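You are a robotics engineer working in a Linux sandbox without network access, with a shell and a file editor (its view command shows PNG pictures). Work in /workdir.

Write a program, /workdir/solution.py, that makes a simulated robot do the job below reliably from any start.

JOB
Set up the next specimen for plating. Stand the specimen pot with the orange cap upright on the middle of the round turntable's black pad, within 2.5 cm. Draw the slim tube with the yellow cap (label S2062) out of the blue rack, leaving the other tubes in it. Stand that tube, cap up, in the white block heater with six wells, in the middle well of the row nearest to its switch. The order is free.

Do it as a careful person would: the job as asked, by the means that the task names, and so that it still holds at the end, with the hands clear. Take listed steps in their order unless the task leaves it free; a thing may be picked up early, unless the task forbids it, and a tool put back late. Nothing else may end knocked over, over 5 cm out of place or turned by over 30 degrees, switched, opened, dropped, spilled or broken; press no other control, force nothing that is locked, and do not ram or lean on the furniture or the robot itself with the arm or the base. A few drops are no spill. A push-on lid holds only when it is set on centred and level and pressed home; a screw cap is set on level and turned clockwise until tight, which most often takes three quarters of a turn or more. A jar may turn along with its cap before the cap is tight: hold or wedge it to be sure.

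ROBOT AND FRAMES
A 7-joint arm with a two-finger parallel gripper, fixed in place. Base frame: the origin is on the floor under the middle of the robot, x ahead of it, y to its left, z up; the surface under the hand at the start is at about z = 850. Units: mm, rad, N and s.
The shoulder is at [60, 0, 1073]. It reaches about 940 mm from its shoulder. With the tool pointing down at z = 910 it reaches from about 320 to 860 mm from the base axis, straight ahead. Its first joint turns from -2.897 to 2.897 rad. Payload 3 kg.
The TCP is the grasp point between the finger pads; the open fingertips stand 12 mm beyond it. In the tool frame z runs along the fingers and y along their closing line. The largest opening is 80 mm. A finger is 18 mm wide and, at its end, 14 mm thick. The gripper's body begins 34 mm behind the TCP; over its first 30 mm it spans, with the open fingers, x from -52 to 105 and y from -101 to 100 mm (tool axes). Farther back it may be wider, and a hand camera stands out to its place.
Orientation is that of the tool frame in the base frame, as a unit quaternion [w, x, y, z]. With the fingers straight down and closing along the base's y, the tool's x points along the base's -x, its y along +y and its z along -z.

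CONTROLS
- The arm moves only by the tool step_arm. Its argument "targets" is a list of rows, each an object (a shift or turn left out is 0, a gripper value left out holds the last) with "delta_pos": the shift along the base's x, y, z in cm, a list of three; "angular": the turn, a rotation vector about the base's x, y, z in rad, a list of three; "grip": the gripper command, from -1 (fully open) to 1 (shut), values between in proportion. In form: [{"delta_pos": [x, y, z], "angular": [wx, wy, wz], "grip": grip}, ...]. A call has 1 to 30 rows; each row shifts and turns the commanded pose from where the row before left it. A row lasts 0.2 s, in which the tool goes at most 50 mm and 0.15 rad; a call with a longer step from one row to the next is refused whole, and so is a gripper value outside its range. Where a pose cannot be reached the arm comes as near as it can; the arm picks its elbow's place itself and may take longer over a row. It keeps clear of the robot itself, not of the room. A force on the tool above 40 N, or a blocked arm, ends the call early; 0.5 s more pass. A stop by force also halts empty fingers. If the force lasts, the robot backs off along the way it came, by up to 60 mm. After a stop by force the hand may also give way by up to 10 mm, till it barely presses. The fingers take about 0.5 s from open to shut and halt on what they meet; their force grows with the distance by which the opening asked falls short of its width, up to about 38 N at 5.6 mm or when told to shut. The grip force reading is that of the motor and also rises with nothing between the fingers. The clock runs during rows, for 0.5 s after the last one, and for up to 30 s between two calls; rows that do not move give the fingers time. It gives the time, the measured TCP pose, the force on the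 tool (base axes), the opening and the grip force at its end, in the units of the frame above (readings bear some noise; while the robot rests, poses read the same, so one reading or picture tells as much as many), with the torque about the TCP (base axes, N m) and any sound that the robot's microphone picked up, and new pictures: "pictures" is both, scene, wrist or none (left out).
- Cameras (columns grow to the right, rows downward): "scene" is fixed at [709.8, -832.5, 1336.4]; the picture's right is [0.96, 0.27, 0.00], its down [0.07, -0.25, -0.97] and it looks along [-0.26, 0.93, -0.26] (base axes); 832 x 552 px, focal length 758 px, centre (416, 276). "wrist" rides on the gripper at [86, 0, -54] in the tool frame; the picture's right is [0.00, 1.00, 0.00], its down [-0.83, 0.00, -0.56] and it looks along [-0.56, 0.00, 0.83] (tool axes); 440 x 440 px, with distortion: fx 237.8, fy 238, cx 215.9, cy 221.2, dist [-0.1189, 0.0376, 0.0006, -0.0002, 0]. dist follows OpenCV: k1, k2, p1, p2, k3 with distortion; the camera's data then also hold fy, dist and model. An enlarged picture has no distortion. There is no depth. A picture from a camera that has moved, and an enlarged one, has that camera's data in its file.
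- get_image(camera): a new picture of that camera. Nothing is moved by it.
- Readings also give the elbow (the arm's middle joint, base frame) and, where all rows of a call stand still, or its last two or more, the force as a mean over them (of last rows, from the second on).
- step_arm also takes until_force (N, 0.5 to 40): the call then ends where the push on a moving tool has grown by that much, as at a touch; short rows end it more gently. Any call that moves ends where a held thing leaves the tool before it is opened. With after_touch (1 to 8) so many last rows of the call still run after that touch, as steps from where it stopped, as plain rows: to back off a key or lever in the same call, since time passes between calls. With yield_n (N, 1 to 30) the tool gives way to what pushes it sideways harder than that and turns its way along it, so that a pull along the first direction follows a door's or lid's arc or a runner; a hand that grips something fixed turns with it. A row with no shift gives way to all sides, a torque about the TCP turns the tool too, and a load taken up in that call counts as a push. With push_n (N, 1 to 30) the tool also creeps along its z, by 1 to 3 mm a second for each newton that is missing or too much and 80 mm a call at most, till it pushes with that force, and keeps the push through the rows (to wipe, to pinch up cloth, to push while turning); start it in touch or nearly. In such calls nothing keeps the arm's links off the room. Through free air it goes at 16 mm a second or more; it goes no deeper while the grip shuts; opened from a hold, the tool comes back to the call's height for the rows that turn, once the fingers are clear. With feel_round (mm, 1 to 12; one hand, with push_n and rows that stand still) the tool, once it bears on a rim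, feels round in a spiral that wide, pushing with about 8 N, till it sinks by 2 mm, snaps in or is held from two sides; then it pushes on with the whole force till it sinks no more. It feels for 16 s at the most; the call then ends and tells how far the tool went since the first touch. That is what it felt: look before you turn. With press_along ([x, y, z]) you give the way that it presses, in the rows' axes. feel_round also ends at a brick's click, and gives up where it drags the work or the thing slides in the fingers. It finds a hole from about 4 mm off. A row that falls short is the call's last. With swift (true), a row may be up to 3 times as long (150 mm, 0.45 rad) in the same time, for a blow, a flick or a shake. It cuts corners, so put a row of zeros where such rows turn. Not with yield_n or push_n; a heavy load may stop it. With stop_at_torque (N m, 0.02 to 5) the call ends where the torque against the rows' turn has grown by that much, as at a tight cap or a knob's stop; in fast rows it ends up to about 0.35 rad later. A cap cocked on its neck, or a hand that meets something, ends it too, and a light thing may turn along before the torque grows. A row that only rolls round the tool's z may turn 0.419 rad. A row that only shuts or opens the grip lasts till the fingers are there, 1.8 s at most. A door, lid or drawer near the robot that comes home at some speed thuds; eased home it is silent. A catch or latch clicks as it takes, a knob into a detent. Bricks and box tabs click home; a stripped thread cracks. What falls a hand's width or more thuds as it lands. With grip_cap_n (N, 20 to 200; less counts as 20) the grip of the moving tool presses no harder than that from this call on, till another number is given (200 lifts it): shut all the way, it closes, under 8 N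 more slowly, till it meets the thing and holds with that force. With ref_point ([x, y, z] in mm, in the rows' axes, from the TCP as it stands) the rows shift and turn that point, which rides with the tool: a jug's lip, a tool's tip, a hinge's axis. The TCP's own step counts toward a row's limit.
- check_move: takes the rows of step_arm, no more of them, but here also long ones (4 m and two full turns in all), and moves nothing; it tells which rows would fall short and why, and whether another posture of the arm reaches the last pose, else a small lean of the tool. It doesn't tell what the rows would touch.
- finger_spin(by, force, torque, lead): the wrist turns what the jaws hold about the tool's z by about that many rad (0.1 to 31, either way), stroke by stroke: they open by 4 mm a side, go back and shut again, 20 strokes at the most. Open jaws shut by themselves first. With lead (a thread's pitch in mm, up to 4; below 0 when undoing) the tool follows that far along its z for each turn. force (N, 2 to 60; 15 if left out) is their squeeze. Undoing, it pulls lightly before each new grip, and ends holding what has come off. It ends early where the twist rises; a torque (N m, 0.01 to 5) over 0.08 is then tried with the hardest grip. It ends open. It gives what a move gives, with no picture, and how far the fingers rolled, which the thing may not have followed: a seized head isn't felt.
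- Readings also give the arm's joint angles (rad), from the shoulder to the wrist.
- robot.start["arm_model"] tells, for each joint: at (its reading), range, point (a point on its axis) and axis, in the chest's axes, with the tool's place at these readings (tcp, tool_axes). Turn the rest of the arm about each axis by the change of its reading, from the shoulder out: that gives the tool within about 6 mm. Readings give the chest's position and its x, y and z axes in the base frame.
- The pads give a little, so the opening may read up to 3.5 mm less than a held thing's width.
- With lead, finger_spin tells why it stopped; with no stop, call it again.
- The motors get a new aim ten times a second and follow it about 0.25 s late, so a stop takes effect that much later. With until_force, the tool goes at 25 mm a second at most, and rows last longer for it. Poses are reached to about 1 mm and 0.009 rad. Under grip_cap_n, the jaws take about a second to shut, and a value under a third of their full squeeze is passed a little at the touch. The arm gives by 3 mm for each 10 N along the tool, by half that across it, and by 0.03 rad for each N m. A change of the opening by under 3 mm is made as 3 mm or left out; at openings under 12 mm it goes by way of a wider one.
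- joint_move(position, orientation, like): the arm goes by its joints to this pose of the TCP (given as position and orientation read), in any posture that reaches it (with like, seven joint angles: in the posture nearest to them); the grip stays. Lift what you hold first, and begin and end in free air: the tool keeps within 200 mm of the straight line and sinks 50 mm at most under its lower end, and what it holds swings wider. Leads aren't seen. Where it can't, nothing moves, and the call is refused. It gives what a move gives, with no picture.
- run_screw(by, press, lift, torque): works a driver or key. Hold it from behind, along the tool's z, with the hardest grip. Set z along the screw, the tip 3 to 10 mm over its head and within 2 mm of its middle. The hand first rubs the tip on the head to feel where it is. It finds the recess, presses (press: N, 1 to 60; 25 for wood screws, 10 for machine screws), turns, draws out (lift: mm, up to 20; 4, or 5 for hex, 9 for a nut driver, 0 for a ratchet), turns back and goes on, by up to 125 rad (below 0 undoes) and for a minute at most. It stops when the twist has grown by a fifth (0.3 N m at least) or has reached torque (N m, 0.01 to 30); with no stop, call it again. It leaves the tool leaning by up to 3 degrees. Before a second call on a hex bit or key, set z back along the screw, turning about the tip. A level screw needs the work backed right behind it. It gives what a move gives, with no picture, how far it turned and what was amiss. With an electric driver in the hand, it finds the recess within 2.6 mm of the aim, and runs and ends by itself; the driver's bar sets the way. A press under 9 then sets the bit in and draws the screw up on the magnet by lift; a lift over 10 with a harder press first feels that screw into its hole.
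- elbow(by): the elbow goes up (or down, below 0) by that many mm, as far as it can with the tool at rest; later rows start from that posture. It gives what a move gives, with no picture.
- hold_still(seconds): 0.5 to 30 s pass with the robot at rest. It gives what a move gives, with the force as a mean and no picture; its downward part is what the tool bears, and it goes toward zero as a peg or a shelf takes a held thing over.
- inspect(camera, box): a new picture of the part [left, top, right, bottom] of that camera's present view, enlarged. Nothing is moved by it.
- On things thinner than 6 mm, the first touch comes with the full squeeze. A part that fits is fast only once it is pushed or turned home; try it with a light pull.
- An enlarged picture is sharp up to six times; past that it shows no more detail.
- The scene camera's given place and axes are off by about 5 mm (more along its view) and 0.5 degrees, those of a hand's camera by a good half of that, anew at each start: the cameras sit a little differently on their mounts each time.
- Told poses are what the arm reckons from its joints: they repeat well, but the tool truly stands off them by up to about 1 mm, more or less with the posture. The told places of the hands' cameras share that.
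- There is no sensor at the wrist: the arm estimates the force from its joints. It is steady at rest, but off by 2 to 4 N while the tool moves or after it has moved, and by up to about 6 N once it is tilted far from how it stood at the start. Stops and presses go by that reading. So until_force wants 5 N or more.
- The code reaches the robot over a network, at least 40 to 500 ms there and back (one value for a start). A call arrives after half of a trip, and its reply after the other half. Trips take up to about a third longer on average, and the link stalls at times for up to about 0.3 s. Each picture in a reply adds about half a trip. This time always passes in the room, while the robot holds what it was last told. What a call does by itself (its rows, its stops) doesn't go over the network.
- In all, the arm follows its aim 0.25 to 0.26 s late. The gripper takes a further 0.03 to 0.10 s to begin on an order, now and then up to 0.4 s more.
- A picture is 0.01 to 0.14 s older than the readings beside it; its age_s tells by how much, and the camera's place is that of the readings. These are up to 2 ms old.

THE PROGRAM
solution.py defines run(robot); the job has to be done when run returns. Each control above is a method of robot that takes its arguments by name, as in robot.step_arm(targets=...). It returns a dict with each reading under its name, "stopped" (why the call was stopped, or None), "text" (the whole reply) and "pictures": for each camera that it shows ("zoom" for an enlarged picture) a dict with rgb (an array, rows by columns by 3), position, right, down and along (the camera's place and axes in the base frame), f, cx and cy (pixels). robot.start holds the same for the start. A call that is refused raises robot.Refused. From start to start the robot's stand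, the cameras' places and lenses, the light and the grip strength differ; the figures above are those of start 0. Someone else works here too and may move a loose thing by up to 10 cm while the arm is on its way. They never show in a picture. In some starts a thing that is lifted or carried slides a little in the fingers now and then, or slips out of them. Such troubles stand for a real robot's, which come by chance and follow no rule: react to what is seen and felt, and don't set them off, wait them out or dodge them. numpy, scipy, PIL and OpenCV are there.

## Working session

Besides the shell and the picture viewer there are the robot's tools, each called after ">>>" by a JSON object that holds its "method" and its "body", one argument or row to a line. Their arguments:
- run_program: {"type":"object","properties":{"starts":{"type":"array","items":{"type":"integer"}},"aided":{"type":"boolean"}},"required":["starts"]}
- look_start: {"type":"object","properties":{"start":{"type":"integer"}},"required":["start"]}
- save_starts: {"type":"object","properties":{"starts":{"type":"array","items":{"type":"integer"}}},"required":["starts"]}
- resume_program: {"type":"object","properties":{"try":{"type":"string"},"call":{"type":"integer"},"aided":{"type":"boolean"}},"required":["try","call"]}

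Start 0 reads:
t: 0.0
position: [217.0, 516.6, 1197.4]
orientation: [0.001, 0.001, 1.0, 0.001]
contact_force: [0.0, 0.0, 0.0]
torque: [0.0, 0.0, 0.0]
opening: 80.1
finger_force: 0.0
joint angles: [1.272, -0.075, 0.003, 1.833, 0.0, 1.382, 1.278]
elbow: [77.2, 56.1, 1394.0]
chest position: [-0.2, -0.0, 1073.1]
chest axes: [[1.0, 0.0, 0.0], [0.0, 1.0, 0.0], [0.0, 0.0, 1.0]]
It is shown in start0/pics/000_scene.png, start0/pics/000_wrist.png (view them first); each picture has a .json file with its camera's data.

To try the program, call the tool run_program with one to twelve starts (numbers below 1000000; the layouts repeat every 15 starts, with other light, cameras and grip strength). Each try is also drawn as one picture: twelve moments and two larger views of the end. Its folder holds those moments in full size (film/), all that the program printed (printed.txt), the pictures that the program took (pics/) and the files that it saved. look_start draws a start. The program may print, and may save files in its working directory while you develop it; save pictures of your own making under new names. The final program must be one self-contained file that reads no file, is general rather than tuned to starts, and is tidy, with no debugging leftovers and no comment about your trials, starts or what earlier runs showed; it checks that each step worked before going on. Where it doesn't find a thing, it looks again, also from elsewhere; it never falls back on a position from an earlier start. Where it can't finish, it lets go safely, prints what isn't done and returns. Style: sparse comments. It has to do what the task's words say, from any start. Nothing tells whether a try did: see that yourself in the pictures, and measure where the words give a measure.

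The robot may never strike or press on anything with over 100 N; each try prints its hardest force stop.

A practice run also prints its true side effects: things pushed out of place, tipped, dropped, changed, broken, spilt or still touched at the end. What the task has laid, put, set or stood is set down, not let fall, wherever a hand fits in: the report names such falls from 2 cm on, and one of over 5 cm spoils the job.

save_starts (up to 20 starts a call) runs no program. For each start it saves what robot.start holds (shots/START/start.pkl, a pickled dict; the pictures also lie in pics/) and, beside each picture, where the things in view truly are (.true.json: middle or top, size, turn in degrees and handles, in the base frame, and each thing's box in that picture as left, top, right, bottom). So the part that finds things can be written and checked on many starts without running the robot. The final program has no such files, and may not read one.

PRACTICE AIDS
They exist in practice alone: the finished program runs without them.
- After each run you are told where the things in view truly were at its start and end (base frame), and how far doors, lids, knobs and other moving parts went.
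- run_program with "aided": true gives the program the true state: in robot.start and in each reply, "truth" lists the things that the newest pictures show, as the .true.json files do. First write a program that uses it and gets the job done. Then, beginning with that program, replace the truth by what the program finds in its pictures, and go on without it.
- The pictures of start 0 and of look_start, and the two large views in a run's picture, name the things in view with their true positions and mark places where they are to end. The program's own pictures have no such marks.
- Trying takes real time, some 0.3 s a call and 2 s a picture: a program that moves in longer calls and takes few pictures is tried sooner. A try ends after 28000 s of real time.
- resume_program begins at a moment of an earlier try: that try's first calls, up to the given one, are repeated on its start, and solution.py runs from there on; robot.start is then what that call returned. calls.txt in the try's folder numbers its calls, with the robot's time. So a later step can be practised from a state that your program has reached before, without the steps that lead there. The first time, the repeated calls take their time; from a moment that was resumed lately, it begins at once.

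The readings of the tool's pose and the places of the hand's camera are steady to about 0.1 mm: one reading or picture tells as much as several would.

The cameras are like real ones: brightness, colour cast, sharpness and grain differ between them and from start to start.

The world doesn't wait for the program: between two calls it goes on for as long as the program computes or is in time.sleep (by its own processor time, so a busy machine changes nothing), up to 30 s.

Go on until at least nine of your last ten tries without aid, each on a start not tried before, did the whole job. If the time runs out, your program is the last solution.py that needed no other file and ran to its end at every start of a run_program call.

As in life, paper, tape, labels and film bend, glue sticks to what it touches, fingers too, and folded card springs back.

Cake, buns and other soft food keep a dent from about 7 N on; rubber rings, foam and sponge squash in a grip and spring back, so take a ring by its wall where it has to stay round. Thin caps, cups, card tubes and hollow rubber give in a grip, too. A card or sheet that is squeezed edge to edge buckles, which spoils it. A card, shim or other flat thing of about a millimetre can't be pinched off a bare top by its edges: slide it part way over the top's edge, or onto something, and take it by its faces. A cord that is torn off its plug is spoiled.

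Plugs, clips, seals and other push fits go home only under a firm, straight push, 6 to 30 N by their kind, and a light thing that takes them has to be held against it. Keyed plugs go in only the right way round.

```bash
cd /workdir; ls -laR . | head -50; cat start0/pics/*.json; nproc; python3 -V
```

```text
.:
total 16
drwxr-xr-x  4 agent agent 4096 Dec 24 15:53 .
drwxr-xr-x 22 root  root  4096 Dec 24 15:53 ..
drwxr-xr-x  2 agent agent 4096 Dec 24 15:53 pics
drwxr-xr-x  3 agent agent 4096 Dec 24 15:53 start0

./pics:
total 8
drwxr-xr-x 2 agent agent 4096 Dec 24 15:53 .
drwxr-xr-x 4 agent agent 4096 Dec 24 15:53 ..

./start0:
total 12
drwxr-xr-x 3 agent agent 4096 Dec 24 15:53 .
drwxr-xr-x 4 agent agent 4096 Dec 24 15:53 ..
drwxr-xr-x 2 agent agent 4096 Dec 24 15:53 pics

./start0/pics:
total 1028
drwxr-xr-x 2 agent agent   4096 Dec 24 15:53 .
drwxr-xr-x 3 agent agent   4096 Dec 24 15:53 ..
-rw-r--r-- 1 agent agent    195 Jan  1  1970 000_scene.json
-rw-r--r-- 1 agent agent 711934 Jan  1  1970 000_scene.png
-rw-r--r-- 1 agent agent    270 Jan  1  1970 000_wrist.json
-rw-r--r-- 1 agent agent 322094 Jan  1  1970 000_wrist.png
{"position": [709.8, -832.5, 1336.4], "right": [0.9626, 0.2709, 0.0], "down": [0.0698, -0.2479, -0.9663], "along": [-0.2617, 0.9301, -0.2575], "f": 758.3, "cx": 416.0, "cy": 276.0, "age_s": 0.07}{"position": [131.4, 516.4, 1252.1], "right": [0.0018, 1.0, 0.0021], "down": [0.826, -0.0027, 0.5636], "along": [0.5636, 0.0007, -0.826], "f": 237.8, "cx": 215.9, "cy": 221.2, "fy": 238.0, "dist": [-0.1189, 0.0376, 0.0006, -0.0002, 0], "model": "radial", "age_s": 0.049}2
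Python 3.13.15
```

View /workdir/start0/pics/000_scene.png

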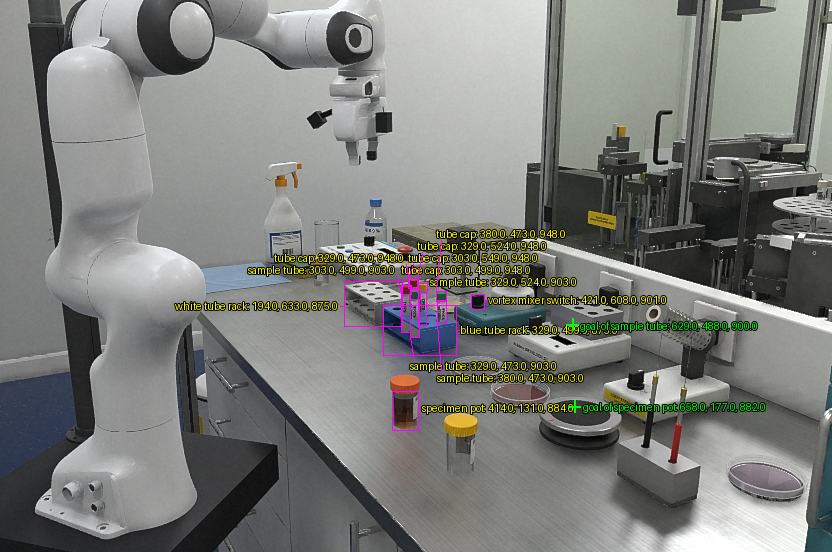

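View /workdir/start0/pics/000_wrist.png

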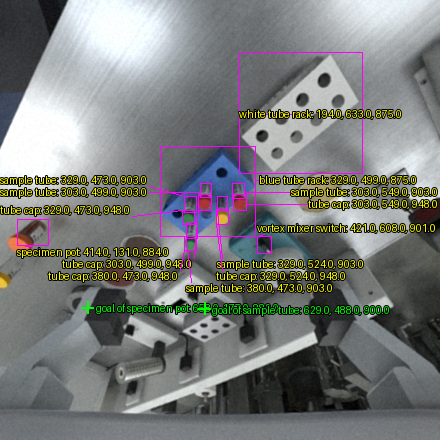

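>>> {"method": "save_starts", "body": {
  "starts": [0,1,2,3,4,5,6,7,8,9,10,11,12,13,14]
}}

```text
shots/0: start.pkl, pics/000_scene.true.json, pics/000_wrist.true.json
shots/1: start.pkl, pics/000_scene.true.json, pics/000_wrist.true.json
shots/2: start.pkl, pics/000_scene.true.json, pics/000_wrist.true.json
shots/3: start.pkl, pics/000_scene.true.json, pics/000_wrist.true.json
shots/4: start.pkl, pics/000_scene.true.json, pics/000_wrist.true.json
shots/5: start.pkl, pics/000_scene.true.json, pics/000_wrist.true.json
shots/6: start.pkl, pics/000_scene.true.json, pics/000_wrist.true.json
shots/7: start.pkl, pics/000_scene.true.json, pics/000_wrist.true.json
shots/8: start.pkl, pics/000_scene.true.json, pics/000_wrist.true.json
shots/9: start.pkl, pics/000_scene.true.json, pics/000_wrist.true.json
shots/10: start.pkl, pics/000_scene.true.json, pics/000_wrist.true.json
shots/11: start.pkl, pics/000_scene.true.json, pics/000_wrist.true.json
shots/12: start.pkl, pics/000_scene.true.json, pics/000_wrist.true.json
shots/13: start.pkl, pics/000_scene.true.json, pics/000_wrist.true.json
shots/14: start.pkl, pics/000_scene.true.json, pics/000_wrist.true.json
```

```bash
cd /workdir; ls -R shots/0; cat shots/0/pics/000_scene.true.json; echo; cat shots/0/pics/000_wrist.true.json; python3 -c "
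import pickle
d=pickle.load(open('shots/0/start.pkl','rb'))
for k,v in d.items():
    if k=='pictures':
        for c,p in v.items(): print(c,{a:(b if a!='rgb' else b.shape) for a,b in p.items()})
    else: print(k,v)
"; pip list 2>/dev/null
```

```text
shots/0:
pics
start.pkl

shots/0/pics:
000_scene.json
000_scene.png
000_scene.true.json
000_wrist.json
000_wrist.png
000_wrist.true.json
{"time_s": 0.0, "things": [{"name": "specimen pot", "centre": [414.0, 131.0, 884.0], "size": [36.0, 34.0, 68.0], "yaw": 135.0, "tilt": 0, "foot_top_z": [850.0, 918.0], "box": [392, 391, 418, 430]}, {"name": "turntable's pad", "top": [658.0, 177.0, 882.0], "size": [94.0, 94.0], "yaw": 135.0}, {"name": "sample tube", "centre": [329.0, 524.0, 903.0], "size": [16.0, 16.0, 98.0], "yaw": -32.0, "tilt": 0, "foot_top_z": [854.0, 952.0], "box": [418, 292, 426, 325]}, {"name": "block heater's middle front well", "top": [629.0, 488.0, 900.0], "size": [19.0, 19.0], "yaw": 135.0}, {"name": "tube cap", "centre": [303.0, 499.0, 948.0], "size": [18.0, 18.0, 14.0], "yaw": -65.0, "tilt": 0, "foot_top_z": [941.0, 955.0], "box": [401, 285, 411, 294]}, {"name": "tube cap", "centre": [303.0, 549.0, 948.0], "size": [18.0, 18.0, 14.0], "yaw": -43.0, "tilt": 0, "foot_top_z": [941.0, 955.0], "box": [408, 278, 418, 288]}, {"name": "tube cap", "centre": [329.0, 524.0, 948.0], "size": [18.0, 18.0, 14.0], "yaw": -32.0, "tilt": 0, "foot_top_z": [941.0, 955.0], "box": [417, 283, 427, 292]}, {"name": "tube cap", "centre": [329.0, 473.0, 948.0], "size": [18.0, 18.0, 14.0], "yaw": -54.0, "tilt": 0, "foot_top_z": [941.0, 955.0], "box": [410, 289, 420, 299]}, {"name": "tube cap", "centre": [380.0, 473.0, 948.0], "size": [18.0, 18.0, 14.0], "yaw": -21.0, "tilt": 0, "foot_top_z": [941.0, 955.0], "box": [436, 291, 446, 301]},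 {"name": "sample tube", "centre": [303.0, 499.0, 903.0], "size": [16.0, 16.0, 98.0], "yaw": -65.0, "tilt": 0, "foot_top_z": [854.0, 952.0], "box": [401, 294, 410, 332]}, {"name": "sample tube", "centre": [303.0, 549.0, 903.0], "size": [16.0, 16.0, 98.0], "yaw": -43.0, "tilt": 0, "foot_top_z": [854.0, 952.0]}, {"name": "sample tube", "centre": [329.0, 473.0, 903.0], "size": [16.0, 16.0, 98.0], "yaw": -54.0, "tilt": 0, "foot_top_z": [854.0, 952.0], "box": [410, 299, 419, 337]}, {"name": "sample tube", "centre": [380.0, 473.0, 903.0], "size": [16.0, 16.0, 98.0], "yaw": -21.0, "tilt": 0, "foot_top_z": [854.0, 952.0], "box": [437, 300, 446, 323]}, {"name": "blue tube rack", "centre": [329.0, 499.0, 875.0], "size": [152.0, 76.0, 50.0], "yaw": -45.0, "tilt": 0, "foot_top_z": [850.0, 900.0], "box": [383, 305, 456, 355]}, {"name": "white tube rack", "centre": [194.0, 633.0, 875.0], "size": [152.0, 76.0, 50.0], "yaw": -45.0, "tilt": 0, "foot_top_z": [850.0, 900.0], "box": [344, 281, 402, 326]}, {"name": "vortex mixer switch", "centre": [421.0, 608.0, 901.0], "handles": [[421.0, 608.0, 907.0]], "moves": "turns", "axis": [0.0, 0.0, -1.0], "pivot": [421.0, 608.0, 890.0], "now": 0.0, "shut_open": [0.0, 90.0], "box": [471, 294, 484, 309]}]}
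{"time_s": 0.0, "things": [{"name": "specimen pot", "centre": [414.0, 131.0, 884.0], "size": [36.0, 34.0, 68.0], "yaw": 135.0, "tilt": 0, "foot_top_z": [850.0, 918.0], "box": [17, 219, 48, 245]}, {"name": "turntable's pad", "top": [658.0, 177.0, 882.0], "size": [94.0, 94.0], "yaw": 135.0}, {"name": "sample tube", "centre": [329.0, 524.0, 903.0], "size": [16.0, 16.0, 98.0], "yaw": -32.0, "tilt": 0, "foot_top_z": [854.0, 952.0], "box": [217, 196, 227, 211]}, {"name": "block heater's middle front well", "top": [629.0, 488.0, 900.0], "size": [19.0, 19.0], "yaw": 135.0}, {"name": "tube cap", "centre": [303.0, 499.0, 948.0], "size": [18.0, 18.0, 14.0], "yaw": -65.0, "tilt": 0, "foot_top_z": [941.0, 955.0], "box": [198, 194, 211, 210]}, {"name": "tube cap", "centre": [303.0, 549.0, 948.0], "size": [18.0, 18.0, 14.0], "yaw": -43.0, "tilt": 0, "foot_top_z": [941.0, 955.0], "box": [233, 194, 246, 210]}, {"name": "tube cap", "centre": [329.0, 524.0, 948.0], "size": [18.0, 18.0, 14.0], "yaw": -32.0, "tilt": 0, "foot_top_z": [941.0, 955.0], "box": [216, 209, 228, 224]}, {"name": "tube cap", "centre": [329.0, 473.0, 948.0], "size": [18.0, 18.0, 14.0], "yaw": -54.0, "tilt": 0, "foot_top_z": [941.0, 955.0], "box": [182, 210, 194, 224]}, {"name": "tube cap", "centre": [380.0, 473.0, 948.0], "size": [18.0, 18.0, 14.0], "yaw": -21.0, "tilt": 0, "foot_top_z": [941.0, 955.0], "box": [184, 236, 196, 250]}, {"name": "sample tube", "centre": [303.0, 499.0, 903.0], "size": [16.0, 16.0, 98.0], "yaw": -65.0, "tilt": 0, "foot_top_z": [854.0, 952.0], "box": [200, 183, 211, 197]}, {"name": "sample tube", "centre": [303.0, 549.0, 903.0], "size": [16.0, 16.0, 98.0], "yaw": -43.0, "tilt": 0, "foot_top_z": [854.0, 952.0], "box": [232, 183, 244, 198]}, {"name": "sample tube", "centre": [329.0, 473.0, 903.0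], "size": [16.0, 16.0, 98.0], "yaw": -54.0, "tilt": 0, "foot_top_z": [854.0, 952.0], "box": [184, 196, 196, 212]}, {"name": "sample tube", "centre": [380.0, 473.0, 903.0], "size": [16.0, 16.0, 98.0], "yaw": -21.0, "tilt": 0, "foot_top_z": [854.0, 952.0], "box": [186, 222, 197, 238]}, {"name": "blue tube rack", "centre": [329.0, 499.0, 875.0], "size": [152.0, 76.0, 50.0], "yaw": -45.0, "tilt": 0, "foot_top_z": [850.0, 900.0], "box": [160, 146, 255, 236]}, {"name": "white tube rack", "centre": [194.0, 633.0, 875.0], "size": [152.0, 76.0, 50.0], "yaw": -45.0, "tilt": 0, "foot_top_z": [850.0, 900.0], "box": [239, 52, 362, 173]}, {"name": "vortex mixer switch", "centre": [421.0, 608.0, 901.0], "handles": [[421.0, 608.0, 907.0]], "moves": "turns", "axis": [0.0, 0.0, -1.0], "pivot": [421.0, 608.0, 890.0], "now": 0.0, "shut_open": [0.0, 90.0], "box": [257, 236, 271, 253]}]}stopped None
text t: 0.0
position: [217.0, 516.6, 1197.4]
orientation: [0.001, 0.001, 1.0, 0.001]
contact_force: [0.0, 0.0, 0.0]
torque: [0.0, 0.0, 0.0]
opening: 80.1
finger_force: 0.0
joint angles: [1.272, -0.075, 0.003, 1.833, 0.0, 1.382, 1.278]
elbow: [77.2, 56.1, 1394.0]
chest position: [-0.2, -0.0, 1073.1]
chest axes: [[1.0, 0.0, 0.0], [0.0, 1.0, 0.0], [0.0, 0.0, 1.0]]
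t 0.0
position [217.0, 516.6, 1197.4]
orientation [0.001, 0.001, 1.0, 0.001]
contact_force [0.0, 0.0, 0.0]
torque [0.0, 0.0, 0.0]
opening 80.1
finger_force 0.0
joint angles [1.272, -0.075, 0.003, 1.833, 0.0, 1.382, 1.278]
elbow [77.2, 56.1, 1394.0]
chest position [-0.2, -0.0, 1073.1]
chest axes [[1.0, 0.0, 0.0], [0.0, 1.0, 0.0], [0.0, 0.0, 1.0]]
scene {'position': array([ 709.8, -832.5, 1336.4]), 'right': array([0.9626, 0.2709, 0.    ]), 'down': array([ 0.0698, -0.2479, -0.9663]), 'along': array([-0.2617,  0.9301, -0.2575]), 'f': 758.3, 'cx': 416.0, 'cy': 276.0, 'age_s': 0.07, 'rgb': (552, 832, 3)}
wrist {'position': array([ 131.4,  516.4, 1252.1]), 'right': array([0.0018, 1.    , 0.0021]), 'down': array([ 0.826 , -0.0027,  0.5636]), 'along': array([ 5.636e-01,  7.000e-04, -8.260e-01]), 'f': 237.8, 'cx': 215.9, 'cy': 221.2, 'fy': 238.0, 'dist': array([-0.1189,  0.0376,  0.0006, -0.0002,  0.    ]), 'model': 'radial', 'age_s': 0.049, 'rgb': (440, 440, 3)}
arm_model {'at': [1.27235, -0.07453, 0.00367, 1.8319, -0.0007, 1.38195, 1.27741], 'range': [[-2.86234, 2.86234], [-1.72788, 1.72788], [-2.86234, 2.86234], [0.10472, 3.03687], [-2.86234, 2.86234], [-0.57596, 3.12414], [-3.64774, 2.07694]], 'point': [[60.0, 0.0, 0.0], [60.0, 0.0, 0.0], [53.1, -22.5, 315.1], [77.0, 56.2, 321.3], [191.1, 431.9, 331.1], [191.1, 431.9, 331.1], [216.8, 516.4, 224.3]], 'axis': [[0.0, 0.0, 1.0], [-0.9558, 0.2941, 0.0], [-0.0219, -0.0711, 0.9972], [-0.9569, 0.2906, -0.0003], [0.2856, 0.9402, -0.1855], [-0.9569, 0.2905, -0.001], [0.0016, 0.0019, -1.0]], 'slides': [False, False, False, False, False, False, False], 'tcp': [217.0, 516.5, 124.3], 'tool_axes': [[-1.0, 0.0012, -0.0016], [0.0012, 1.0, 0.0019], [0.0016, 0.0019, -1.0]]}
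```

```bash
cd /workdir; python3 -c "
import pickle,json,numpy as np
np.set_printoptions(suppress=True,precision=2)
for s in range(15):
    d=pickle.load(open(f'shots/{s}/start.pkl','rb'))
    p=d['pictures']['scene']
    print('==',s,d['position'],d['orientation'],d['joint angles'],'sh',d['arm_model']['point'][0],d['chest position'],p['position'],p['along'],p['f'],p['rgb'].shape)
    w=d['pictures']['wrist']; print('   wrist',w['position'],w['along'],w['f'],w['dist'],w['rgb'].shape)
    seen=set()
    for c in ['scene','wrist']:
      for t in json.load(open(f'shots/{s}/pics/000_{c}.true.json'))['things']:
        key=(t['name'],tuple(t.get('centre',t.get('top'))))
        if key in seen: continue
        seen.add(key)
        if t['name']=='tube cap': continue
        print('   ',t['name'],t.get('centre',t.get('top')),t.get('size'),t.get('yaw'))
"; python3 -c "
import importlib.metadata as m
print([ (d.name,d.version) for d in m.distributions()])"
```

```text
== 0 [217.0, 516.6, 1197.4] [0.001, 0.001, 1.0, 0.001] [1.272, -0.075, 0.003, 1.833, 0.0, 1.382, 1.278] sh [60.0, 0.0, 0.0] [-0.2, -0.0, 1073.1] [ 709.8 -832.5 1336.4] [-0.26  0.93 -0.26] 758.3 (552, 832, 3)
   wrist [ 131.4  516.4 1252.1] [ 0.56  0.   -0.83] 237.8 [-0.12  0.04  0.   -0.    0.  ] (440, 440, 3)
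    specimen pot [414.0, 131.0, 884.0] [36.0, 34.0, 68.0] 135.0
    turntable's pad [658.0, 177.0, 882.0] [94.0, 94.0] 135.0
    sample tube [329.0, 524.0, 903.0] [16.0, 16.0, 98.0] -32.0
    block heater's middle front well [629.0, 488.0, 900.0] [19.0, 19.0] 135.0
    sample tube [303.0, 499.0, 903.0] [16.0, 16.0, 98.0] -65.0
    sample tube [303.0, 549.0, 903.0] [16.0, 16.0, 98.0] -43.0
    sample tube [329.0, 473.0, 903.0] [16.0, 16.0, 98.0] -54.0
    sample tube [380.0, 473.0, 903.0] [16.0, 16.0, 98.0] -21.0
    blue tube rack [329.0, 499.0, 875.0] [152.0, 76.0, 50.0] -45.0
    white tube rack [194.0, 633.0, 875.0] [152.0, 76.0, 50.0] -45.0
    vortex mixer switch [421.0, 608.0, 901.0] None None
== 1 [478.5, 90.1, 1176.3] [0.0, 0.0, 1.0, -0.001] [0.175, -0.417, 0.031, 2.231, 0.012, 1.328, 0.199] sh [60.0, 0.0, 0.0] [0.0, 0.1, 1073.2] [-310.7  517.8 1196.2] [ 0.96 -0.19 -0.19] 758.3 (552, 832, 3)
   wrist [ 391.8   89.3 1230.9] [ 0.56 -0.   -0.83] 237.8 [-0.12  0.04  0.   -0.    0.  ] (440, 440, 3)
    specimen pot [484.0, 272.0, 884.0] [36.0, 34.0, 68.0] 135.0
    turntable's pad [728.0, 318.0, 882.0] [94.0, 94.0] 135.0
    sample tube [400.0, 665.0, 903.0] [16.0, 16.0, 98.0] -32.0
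    block heater's middle front well [700.0, 629.0, 900.0] [19.0, 19.0] 135.0
    pot cap [590.0, 166.0, 915.0] [42.0, 42.0, 13.0] 135.0
    pot cap [484.0, 272.0, 915.0] [42.0, 42.0, 13.0] 135.0
    specimen pot [590.0, 166.0, 884.0] [36.0, 34.0, 68.0] 135.0
    wire loop [820.0, 215.0, 960.0] [8.0, 8.0, 204.0] 135.0
    wire loop [851.0, 183.0, 960.0] [8.0, 8.0, 204.0] 135.0
== 2 [254.3, 289.2, 1179.2] [0.001, 0.0, 1.0, 0.001] [0.276, -0.798, 0.51, 2.402, 0.358, 1.475, 0.613] sh [60.0, 0.0, 0.0] [-0.1, -0.1, 1073.0] [ 686.6 -384.8 1336.4] [-0.22  0.9  -0.37] 758.3 (552, 832, 3)
   wrist [ 168.2  288.7 1233.9] [ 0.56  0.   -0.83] 237.8 [-0.12  0.04  0.   -0.    0.  ] (440, 440, 3)
    specimen pot [520.0, 237.0, 884.0] [36.0, 34.0, 68.0] 135.0
    turntable's pad [764.0, 283.0, 882.0] [94.0, 94.0] 135.0
    sample tube [435.0, 630.0, 903.0] [16.0, 16.0, 98.0] -32.0
    block heater's middle front well [735.0, 594.0, 900.0] [19.0, 19.0] 135.0
    pot cap [520.0, 237.0, 915.0] [42.0, 42.0, 13.0] 135.0
    sample tube [435.0, 579.0, 903.0] [16.0, 16.0, 98.0] -54.0
    sample tube [409.0, 605.0, 903.0] [16.0, 16.0, 98.0] -65.0
== 3 [158.3, 523.5, 1181.5] [0.0, 0.0, 1.0, 0.0] [1.379, -0.096, 0.005, 1.895, 0.0, 1.342, 1.384] sh [60.0, 0.0, 0.0] [0.1, 0.0, 1072.8] [ 574.4 -496.4 1216.6] [-0.16  0.96 -0.23] 758.3 (552, 832, 3)
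   wrist [  71.4  523.3 1236.5] [ 0.56 -0.   -0.83] 237.8 [-0.12  0.04  0.   -0.    0.  ] (440, 440, 3)
    specimen pot [449.0, 166.0, 884.0] [36.0, 34.0, 68.0] 135.0
    turntable's pad [693.0, 212.0, 882.0] [94.0, 94.0] 135.0
    sample tube [364.0, 559.0, 903.0] [16.0, 16.0, 98.0] -32.0
    block heater's middle front well [665.0, 523.0, 900.0] [19.0, 19.0] 135.0
    sample tube [339.0, 534.0, 903.0] [16.0, 16.0, 98.0] -65.0
    sample tube [339.0, 585.0, 903.0] [16.0, 16.0, 98.0] -43.0
    sample tube [364.0, 508.0, 903.0] [16.0, 16.0, 98.0] -54.0
    white tube rack [230.0, 668.0, 875.0] [152.0, 76.0, 50.0] -45.0
    blue tube rack [364.0, 534.0, 875.0] [152.0, 76.0, 50.0] -45.0
    sample tube [415.0, 508.0, 903.0] [16.0, 16.0, 98.0] -21.0
    vortex mixer switch [457.0, 643.0, 901.0] None None
== 4 [424.4, -47.6, 1112.1] [0.0, 0.0, 1.0, 0.0] [-0.084, -0.593, -0.04, 2.534, -0.024, 1.201, -0.108] sh [60.0, 0.0, 0.0] [-0.1, -0.1, 1072.9] [1179.  -565.7 1309.5] [-0.62  0.75 -0.25] 758.3 (552, 832, 3)
   wrist [ 338.6  -48.1 1167. ] [ 0.56  0.   -0.83] 237.8 [-0.12  0.04  0.   -0.    0.  ] (440, 440, 3)
    specimen pot [449.0, 237.0, 884.0] [36.0, 34.0, 68.0] 135.0
    turntable's pad [693.0, 283.0, 882.0] [94.0, 94.0] 135.0
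    sample tube [364.0, 630.0, 903.0] [16.0, 16.0, 98.0] -32.0
    block heater's middle front well [665.0, 594.0, 900.0] [19.0, 19.0] 135.0
    pot cap [555.0, 131.0, 915.0] [42.0, 42.0, 13.0] 135.0
    specimen pot [555.0, 131.0, 884.0] [36.0, 34.0, 68.0] 135.0
    pot cap [449.0, 237.0, 915.0] [42.0, 42.0, 13.0] 135.0
== 5 [379.1, 135.1, 1151.8] [0.001, 0.0, 1.0, 0.001] [0.344, -0.681, 0.045, 2.492, 0.03, 1.328, 0.372] sh [60.0, 0.0, 0.0] [-0.1, -0.1, 1073.0] [-307.1  636.6 1343.5] [ 0.81 -0.44 -0.39] 758.3 (552, 832, 3)
   wrist [ 293.1  135.3 1206.7] [ 0.56  0.   -0.83] 237.8 [-0.12  0.04  0.   -0.    0.  ] (440, 440, 3)
    specimen pot [378.0, 166.0, 884.0] [36.0, 34.0, 68.0] 135.0
    turntable's pad [622.0, 212.0, 882.0] [94.0, 94.0] 135.0
    sample tube [293.0, 559.0, 903.0] [16.0, 16.0, 98.0] -32.0
    block heater's middle front well [594.0, 523.0, 900.0] [19.0, 19.0] 135.0
    pot cap [378.0, 166.0, 915.0] [42.0, 42.0, 13.0] 135.0
    pot cap [484.0, 60.0, 915.0] [42.0, 42.0, 13.0] 135.0
    specimen pot [484.0, 60.0, 884.0] [36.0, 34.0, 68.0] 135.0
    petri dish lid [523.0, 311.0, 861.0] [94.0, 94.0, 9.0] -45.0
    turntable disc [622.0, 212.0, 877.0] None None
    blood agar dish [523.0, 311.0, 857.0] [87.0, 87.0, 14.0] -45.0
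    petri dish lid [438.0, 389.0, 861.0] [94.0, 94.0, 9.0] -20.0
    plate turntable [622.0, 212.0, 860.0] [112.0, 112.0, 20.0] -45.0
    wire loop [714.0, 108.0, 960.0] [8.0, 8.0, 204.0] 135.0
    chocolate agar dish [438.0, 389.0, 857.0] [87.0, 87.0, 14.0] -20.0
    wire loop [745.0, 77.0, 960.0] [8.0, 8.0, 204.0] 135.0
== 6 [417.1, 278.4, 1200.2] [0.0, 0.0, 1.0, 0.0] [0.63, -0.34, 0.028, 2.1, 0.01, 1.382, 0.653] sh [60.0, 0.0, 0.0] [-0.1, 0.1, 1073.1] [-278.2  594.4 1196.4] [ 0.88 -0.44 -0.2 ] 758.3 (552, 832, 3)
   wrist [ 331.4  278.5 1254.8] [ 0.56  0.   -0.83] 237.8 [-0.12  0.04  0.   -0.    0.  ] (440, 440, 3)
    specimen pot [484.0, 131.0, 884.0] [36.0, 34.0, 68.0] 135.0
    turntable's pad [728.0, 177.0, 882.0] [94.0, 94.0] 135.0
    sample tube [400.0, 524.0, 903.0] [16.0, 16.0, 98.0] -32.0
    block heater's middle front well [700.0, 488.0, 900.0] [19.0, 19.0] 135.0
    pot cap [484.0, 131.0, 915.0] [42.0, 42.0, 13.0] 135.0
    sample tube [400.0, 473.0, 903.0] [16.0, 16.0, 98.0] -54.0
    sample tube [450.0, 473.0, 903.0] [16.0, 16.0, 98.0] -21.0
    petri dish lid [544.0, 354.0, 861.0] [94.0, 94.0, 9.0] -20.0
    sample tube [374.0, 499.0, 903.0] [16.0, 16.0, 98.0] -65.0
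    chocolate agar dish [544.0, 354.0, 857.0] [87.0, 87.0, 14.0] -20.0
    blue tube rack [400.0, 499.0, 875.0] [152.0, 76.0, 50.0] -45.0
== 7 [494.8, -93.6, 1161.5] [-0.001, 0.0, 1.0, 0.001] [-0.175, -0.361, -0.033, 2.218, -0.012, 1.286, -0.201] sh [60.0, 0.0, 0.0] [-0.1, -0.0, 1073.0] [-292.   577.6 1313.7] [ 0.86 -0.36 -0.35] 758.3 (552, 832, 3)
   wrist [ 408.2  -94.1 1216.1] [ 0.56  0.   -0.83] 237.8 [-0.12  0.04  0.   -0.    0.  ] (440, 440, 3)
    specimen pot [414.0, 131.0, 884.0] [36.0, 34.0, 68.0] 135.0
    turntable's pad [658.0, 177.0, 882.0] [94.0, 94.0] 135.0
    sample tube [329.0, 524.0, 903.0] [16.0, 16.0, 98.0] -32.0
    block heater's middle front well [629.0, 488.0, 900.0] [19.0, 19.0] 135.0
    pot cap [520.0, 25.0, 915.0] [42.0, 42.0, 13.0] 135.0
    specimen pot [520.0, 25.0, 884.0] [36.0, 34.0, 68.0] 135.0
    pot cap [414.0, 131.0, 915.0] [42.0, 42.0, 13.0] 135.0
    wire loop [749.0, 73.0, 960.0] [8.0, 8.0, 204.0] 135.0
    wire loop [780.0, 42.0, 960.0] [8.0, 8.0, 204.0] 135.0
    loop stand [760.0, 53.0, 872.0] [90.0, 44.0, 45.0] -45.0
    turntable disc [658.0, 177.0, 877.0] None None
    plate turntable [658.0, 177.0, 860.0] [112.0, 112.0, 20.0] -45.0
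== 8 [406.5, 107.3, 1151.9] [0.0, 0.0, 1.0, 0.0] [0.253, -0.623, 0.038, 2.454, 0.023, 1.312, 0.279] sh [60.0, 0.0, 0.0] [0.2, -0.1, 1073.1] [-518.7  790.4 1499.6] [ 0.84 -0.36 -0.4 ] 758.3 (552, 832, 3)
   wrist [ 320.5  106.7 1206.8] [ 0.56 -0.   -0.83] 237.8 [-0.12  0.04  0.   -0.    0.  ] (440, 440, 3)
    specimen pot [484.0, 272.0, 884.0] [36.0, 34.0, 68.0] 135.0
    turntable's pad [728.0, 318.0, 882.0] [94.0, 94.0] 135.0
    sample tube [400.0, 665.0, 903.0] [16.0, 16.0, 98.0] -32.0
    block heater's middle front well [700.0, 629.0, 900.0] [19.0, 19.0] 135.0
    pot cap [484.0, 272.0, 915.0] [42.0, 42.0, 13.0] 135.0
    pot cap [590.0, 166.0, 915.0] [42.0, 42.0, 13.0] 135.0
    specimen pot [590.0, 166.0, 884.0] [36.0, 34.0, 68.0] 135.0
== 9 [351.3, 390.0, 1143.9] [0.0, 0.0, 1.0, 0.0] [0.918, -0.227, 0.01, 2.133, 0.003, 1.236, 0.927] sh [60.0, 0.0, 0.0] [-0.0, 0.1, 1073.1] [1085.1 -198.9 1210.1] [-0.69  0.67 -0.27] 731.1 (552, 832, 3)
   wrist [ 264.4  390.6 1198.7] [ 0.56 -0.   -0.83] 237.8 [-0.12  0.04  0.   -0.    0.  ] (440, 440, 3)
    specimen pot [520.0, 237.0, 884.0] [36.0, 34.0, 68.0] 135.0
    turntable's pad [764.0, 283.0, 882.0] [94.0, 94.0] 135.0
    sample tube [435.0, 630.0, 903.0] [16.0, 16.0, 98.0] -32.0
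    sample tube [435.0, 579.0, 903.0] [16.0, 16.0, 98.0] -54.0
    pot cap [520.0, 237.0, 915.0] [42.0, 42.0, 13.0] 135.0
    sample tube [409.0, 605.0, 903.0] [16.0, 16.0, 98.0] -65.0
    sample tube [486.0, 579.0, 903.0] [16.0, 16.0, 98.0] -21.0
    blue tube rack [435.0, 605.0, 875.0] [152.0, 76.0, 50.0] -45.0
    sample tube [409.0, 655.0, 903.0] [16.0, 16.0, 98.0] -43.0
    petri dish lid [580.0, 460.0, 861.0] [94.0, 94.0, 9.0] -20.0
    chocolate agar dish [580.0, 460.0, 857.0] [87.0, 87.0, 14.0] -20.0
== 10 [501.8, 52.9, 1117.8] [0.0, 0.001, 1.0, -0.001] [0.106, -0.344, 0.012, 2.314, 0.003, 1.169, 0.119] sh [60.0, 0.0, 0.0] [-0.1, -0.1, 1072.8] [-204.6  793.2 1173.2] [ 0.77 -0.61 -0.18] 758.3 (552, 832, 3)
   wrist [ 415.    53.3 1172.8] [ 0.56 -0.   -0.83] 237.8 [-0.12  0.04  0.   -0.    0.  ] (440, 440, 3)
    specimen pot [449.0, 166.0, 884.0] [36.0, 34.0, 68.0] 135.0
    turntable's pad [693.0, 212.0, 882.0] [94.0, 94.0] 135.0
    sample tube [364.0, 559.0, 903.0] [16.0, 16.0, 98.0] -32.0
    block heater's middle front well [665.0, 523.0, 900.0] [19.0, 19.0] 135.0
    pot cap [555.0, 60.0, 915.0] [42.0, 42.0, 13.0] 135.0
    pot cap [449.0, 166.0, 915.0] [42.0, 42.0, 13.0] 135.0
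    specimen pot [555.0, 60.0, 884.0] [36.0, 34.0, 68.0] 135.0
    wire loop [784.0, 108.0, 960.0] [8.0, 8.0, 204.0] 135.0
    turntable disc [693.0, 212.0, 877.0] None None
    wire loop [816.0, 77.0, 960.0] [8.0, 8.0, 204.0] 135.0
    plate turntable [693.0, 212.0, 860.0] [112.0, 112.0, 20.0] -45.0
    petri dish lid [594.0, 311.0, 861.0] [94.0, 94.0, 9.0] -45.0
    blood agar dish [594.0, 311.0, 857.0] [87.0, 87.0, 14.0] -45.0
    loop stand [795.0, 88.0, 872.0] [90.0, 44.0, 45.0] -45.0
    petri dish lid [509.0, 389.0, 861.0] [94.0, 94.0, 9.0] -20.0
    chocolate agar dish [509.0, 389.0, 857.0] [87.0, 87.0, 14.0] -20.0
== 11 [269.1, 286.7, 1193.4] [0.0, 0.0, 1.0, 0.0] [1.065, -0.651, -0.093, 2.365, -0.058, 1.426, 0.998] sh [60.0, 0.0, 0.0] [0.0, 0.0, 1072.8] [ 720.8 -362.8 1312.8] [-0.36  0.86 -0.36] 758.3 (552, 832, 3)
   wrist [ 182.7  287.3 1248.2] [ 0.56  0.   -0.83] 237.8 [-0.12  0.04  0.   -0.    0.  ] (440, 440, 3)
    specimen pot [449.0, 237.0, 884.0] [36.0, 34.0, 68.0] 135.0
    turntable's pad [693.0, 283.0, 882.0] [94.0, 94.0] 135.0
    sample tube [364.0, 630.0, 903.0] [16.0, 16.0, 98.0] -32.0
    block heater's middle front well [665.0, 594.0, 900.0] [19.0, 19.0] 135.0
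    pot cap [449.0, 237.0, 915.0] [42.0, 42.0, 13.0] 135.0
    sample tube [364.0, 579.0, 903.0] [16.0, 16.0, 98.0] -54.0
    pot cap [555.0, 131.0, 915.0] [42.0, 42.0, 13.0] 135.0
    sample tube [339.0, 605.0, 903.0] [16.0, 16.0, 98.0] -65.0
    sample tube [415.0, 579.0, 903.0] [16.0, 16.0, 98.0] -21.0
    petri dish lid [509.0, 460.0, 861.0] [94.0, 94.0, 9.0] -20.0
== 12 [395.4, 110.5, 1148.5] [0.0, 0.001, 1.0, 0.0] [0.262, -0.656, 0.045, 2.485, 0.028, 1.312, 0.291] sh [60.0, 0.0, 0.0] [0.0, 0.2, 1073.0] [-217.8  767.5 1352.7] [ 0.71 -0.57 -0.42] 758.3 (552, 832, 3)
   wrist [ 309.1  110.1 1203.1] [ 0.56 -0.   -0.83] 237.8 [-0.12  0.04  0.   -0.    0.  ] (440, 440, 3)
    specimen pot [378.0, 166.0, 884.0] [36.0, 34.0, 68.0] 135.0
    turntable's pad [622.0, 212.0, 882.0] [94.0, 94.0] 135.0
    sample tube [293.0, 559.0, 903.0] [16.0, 16.0, 98.0] -32.0
    block heater's middle front well [594.0, 523.0, 900.0] [19.0, 19.0] 135.0
    pot cap [378.0, 166.0, 915.0] [42.0, 42.0, 13.0] 135.0
    pot cap [484.0, 60.0, 915.0] [42.0, 42.0, 13.0] 135.0
    specimen pot [484.0, 60.0, 884.0] [36.0, 34.0, 68.0] 135.0
    turntable disc [622.0, 212.0, 877.0] None None
    petri dish lid [523.0, 311.0, 861.0] [94.0, 94.0, 9.0] -45.0
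    wire loop [714.0, 108.0, 960.0] [8.0, 8.0, 204.0] 135.0
    blood agar dish [523.0, 311.0, 857.0] [87.0, 87.0, 14.0] -45.0
    plate turntable [622.0, 212.0, 860.0] [112.0, 112.0, 20.0] -45.0
    petri dish lid [438.0, 389.0, 861.0] [94.0, 94.0, 9.0] -20.0
    wire loop [745.0, 77.0, 960.0] [8.0, 8.0, 204.0] 135.0
    chocolate agar dish [438.0, 389.0, 857.0] [87.0, 87.0, 14.0] -20.0
    loop stand [725.0, 88.0, 872.0] [90.0, 44.0, 45.0] -45.0
== 13 [211.6, 386.3, 1205.3] [0.0, -0.001, 1.0, 0.0] [1.381, -0.463, -0.148, 2.189, -0.068, 1.412, 1.258] sh [60.0, 0.0, 0.0] [0.1, 0.1, 1072.9] [ 611.2 -534.4 1192.8] [-0.16  0.97 -0.2 ] 758.3 (552, 832, 3)
   wrist [ 125.1  385.4 1260.1] [ 0.56 -0.   -0.83] 237.8 [-0.12  0.04  0.   -0.    0.  ] (440, 440, 3)
    specimen pot [484.0, 131.0, 884.0] [36.0, 34.0, 68.0] 135.0
    turntable's pad [728.0, 177.0, 882.0] [94.0, 94.0] 135.0
    sample tube [400.0, 524.0, 903.0] [16.0, 16.0, 98.0] -32.0
    block heater's middle front well [700.0, 488.0, 900.0] [19.0, 19.0] 135.0
    sample tube [374.0, 499.0, 903.0] [16.0, 16.0, 98.0] -65.0
    sample tube [400.0, 473.0, 903.0] [16.0, 16.0, 98.0] -54.0
    sample tube [374.0, 549.0, 903.0] [16.0, 16.0, 98.0] -43.0
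    sample tube [450.0, 473.0, 903.0] [16.0, 16.0, 98.0] -21.0
    blue tube rack [400.0, 499.0, 875.0] [152.0, 76.0, 50.0] -45.0
    white tube rack [265.0, 633.0, 875.0] [152.0, 76.0, 50.0] -45.0
== 14 [371.0, -62.3, 1122.3] [0.0, 0.0, 1.0, 0.0] [-0.033, -0.784, -0.134, 2.627, -0.098, 1.297, -0.101] sh [60.0, 0.0, 0.0] [-0.1, 0.0, 1073.0] [-343.9  505.1 1303.2] [ 0.89 -0.33 -0.32] 758.3 (552, 832, 3)
   wrist [ 284.2  -62.8 1177.1] [ 0.56  0.   -0.83] 237.8 [-0.12  0.04  0.   -0.    0.  ] (440, 440, 3)
    specimen pot [414.0, 131.0, 884.0] [36.0, 34.0, 68.0] 135.0
    turntable's pad [658.0, 177.0, 882.0] [94.0, 94.0] 135.0
    sample tube [329.0, 524.0, 903.0] [16.0, 16.0, 98.0] -32.0
    block heater's middle front well [629.0, 488.0, 900.0] [19.0, 19.0] 135.0
    pot cap [520.0, 25.0, 915.0] [42.0, 42.0, 13.0] 135.0
    pot cap [414.0, 131.0, 915.0] [42.0, 42.0, 13.0] 135.0
    specimen pot [520.0, 25.0, 884.0] [36.0, 34.0, 68.0] 135.0
    wire loop [749.0, 73.0, 960.0] [8.0, 8.0, 204.0] 135.0
    turntable disc [658.0, 177.0, 877.0] None None
[('opencv-python-headless', '4.12.0.88'), ('PyOpenGL', '3.1.10'), ('scipy', '1.16.1'), ('pillow', '12.3.0'), ('fsspec', '2024.12.0'), ('numpy', '2.3.5'), ('absl-py', '2.2.2'), ('glfw', '2.10.0'), ('mujoco', '3.10.0'), ('etils', '1.12.0'), ('typing_extensions', '4.15.0'), ('importlib_resources', '6.4.4'), ('zipp', '3.21.0')]
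```

```bash
cd /workdir; mkdir -p v; python3 -c "
from PIL import Image
for k in range(4):
    im=Image.new('RGB',(832*2,552*2))
    for i in range(4):
        s=k*4+i
        if s<15: im.paste(Image.open(f'shots/{s}/pics/000_scene.png'),(832*(i%2),552*(i//2)))
    im.save(f'v/sc{k}.png')
im=Image.new('RGB',(440*4,440*4))
for s in range(15): im.paste(Image.open(f'shots/{s}/pics/000_wrist.png'),(440*(s%4),440*(s//4)))
im.save('v/wr.png')
"
```

```text
(no output)
```

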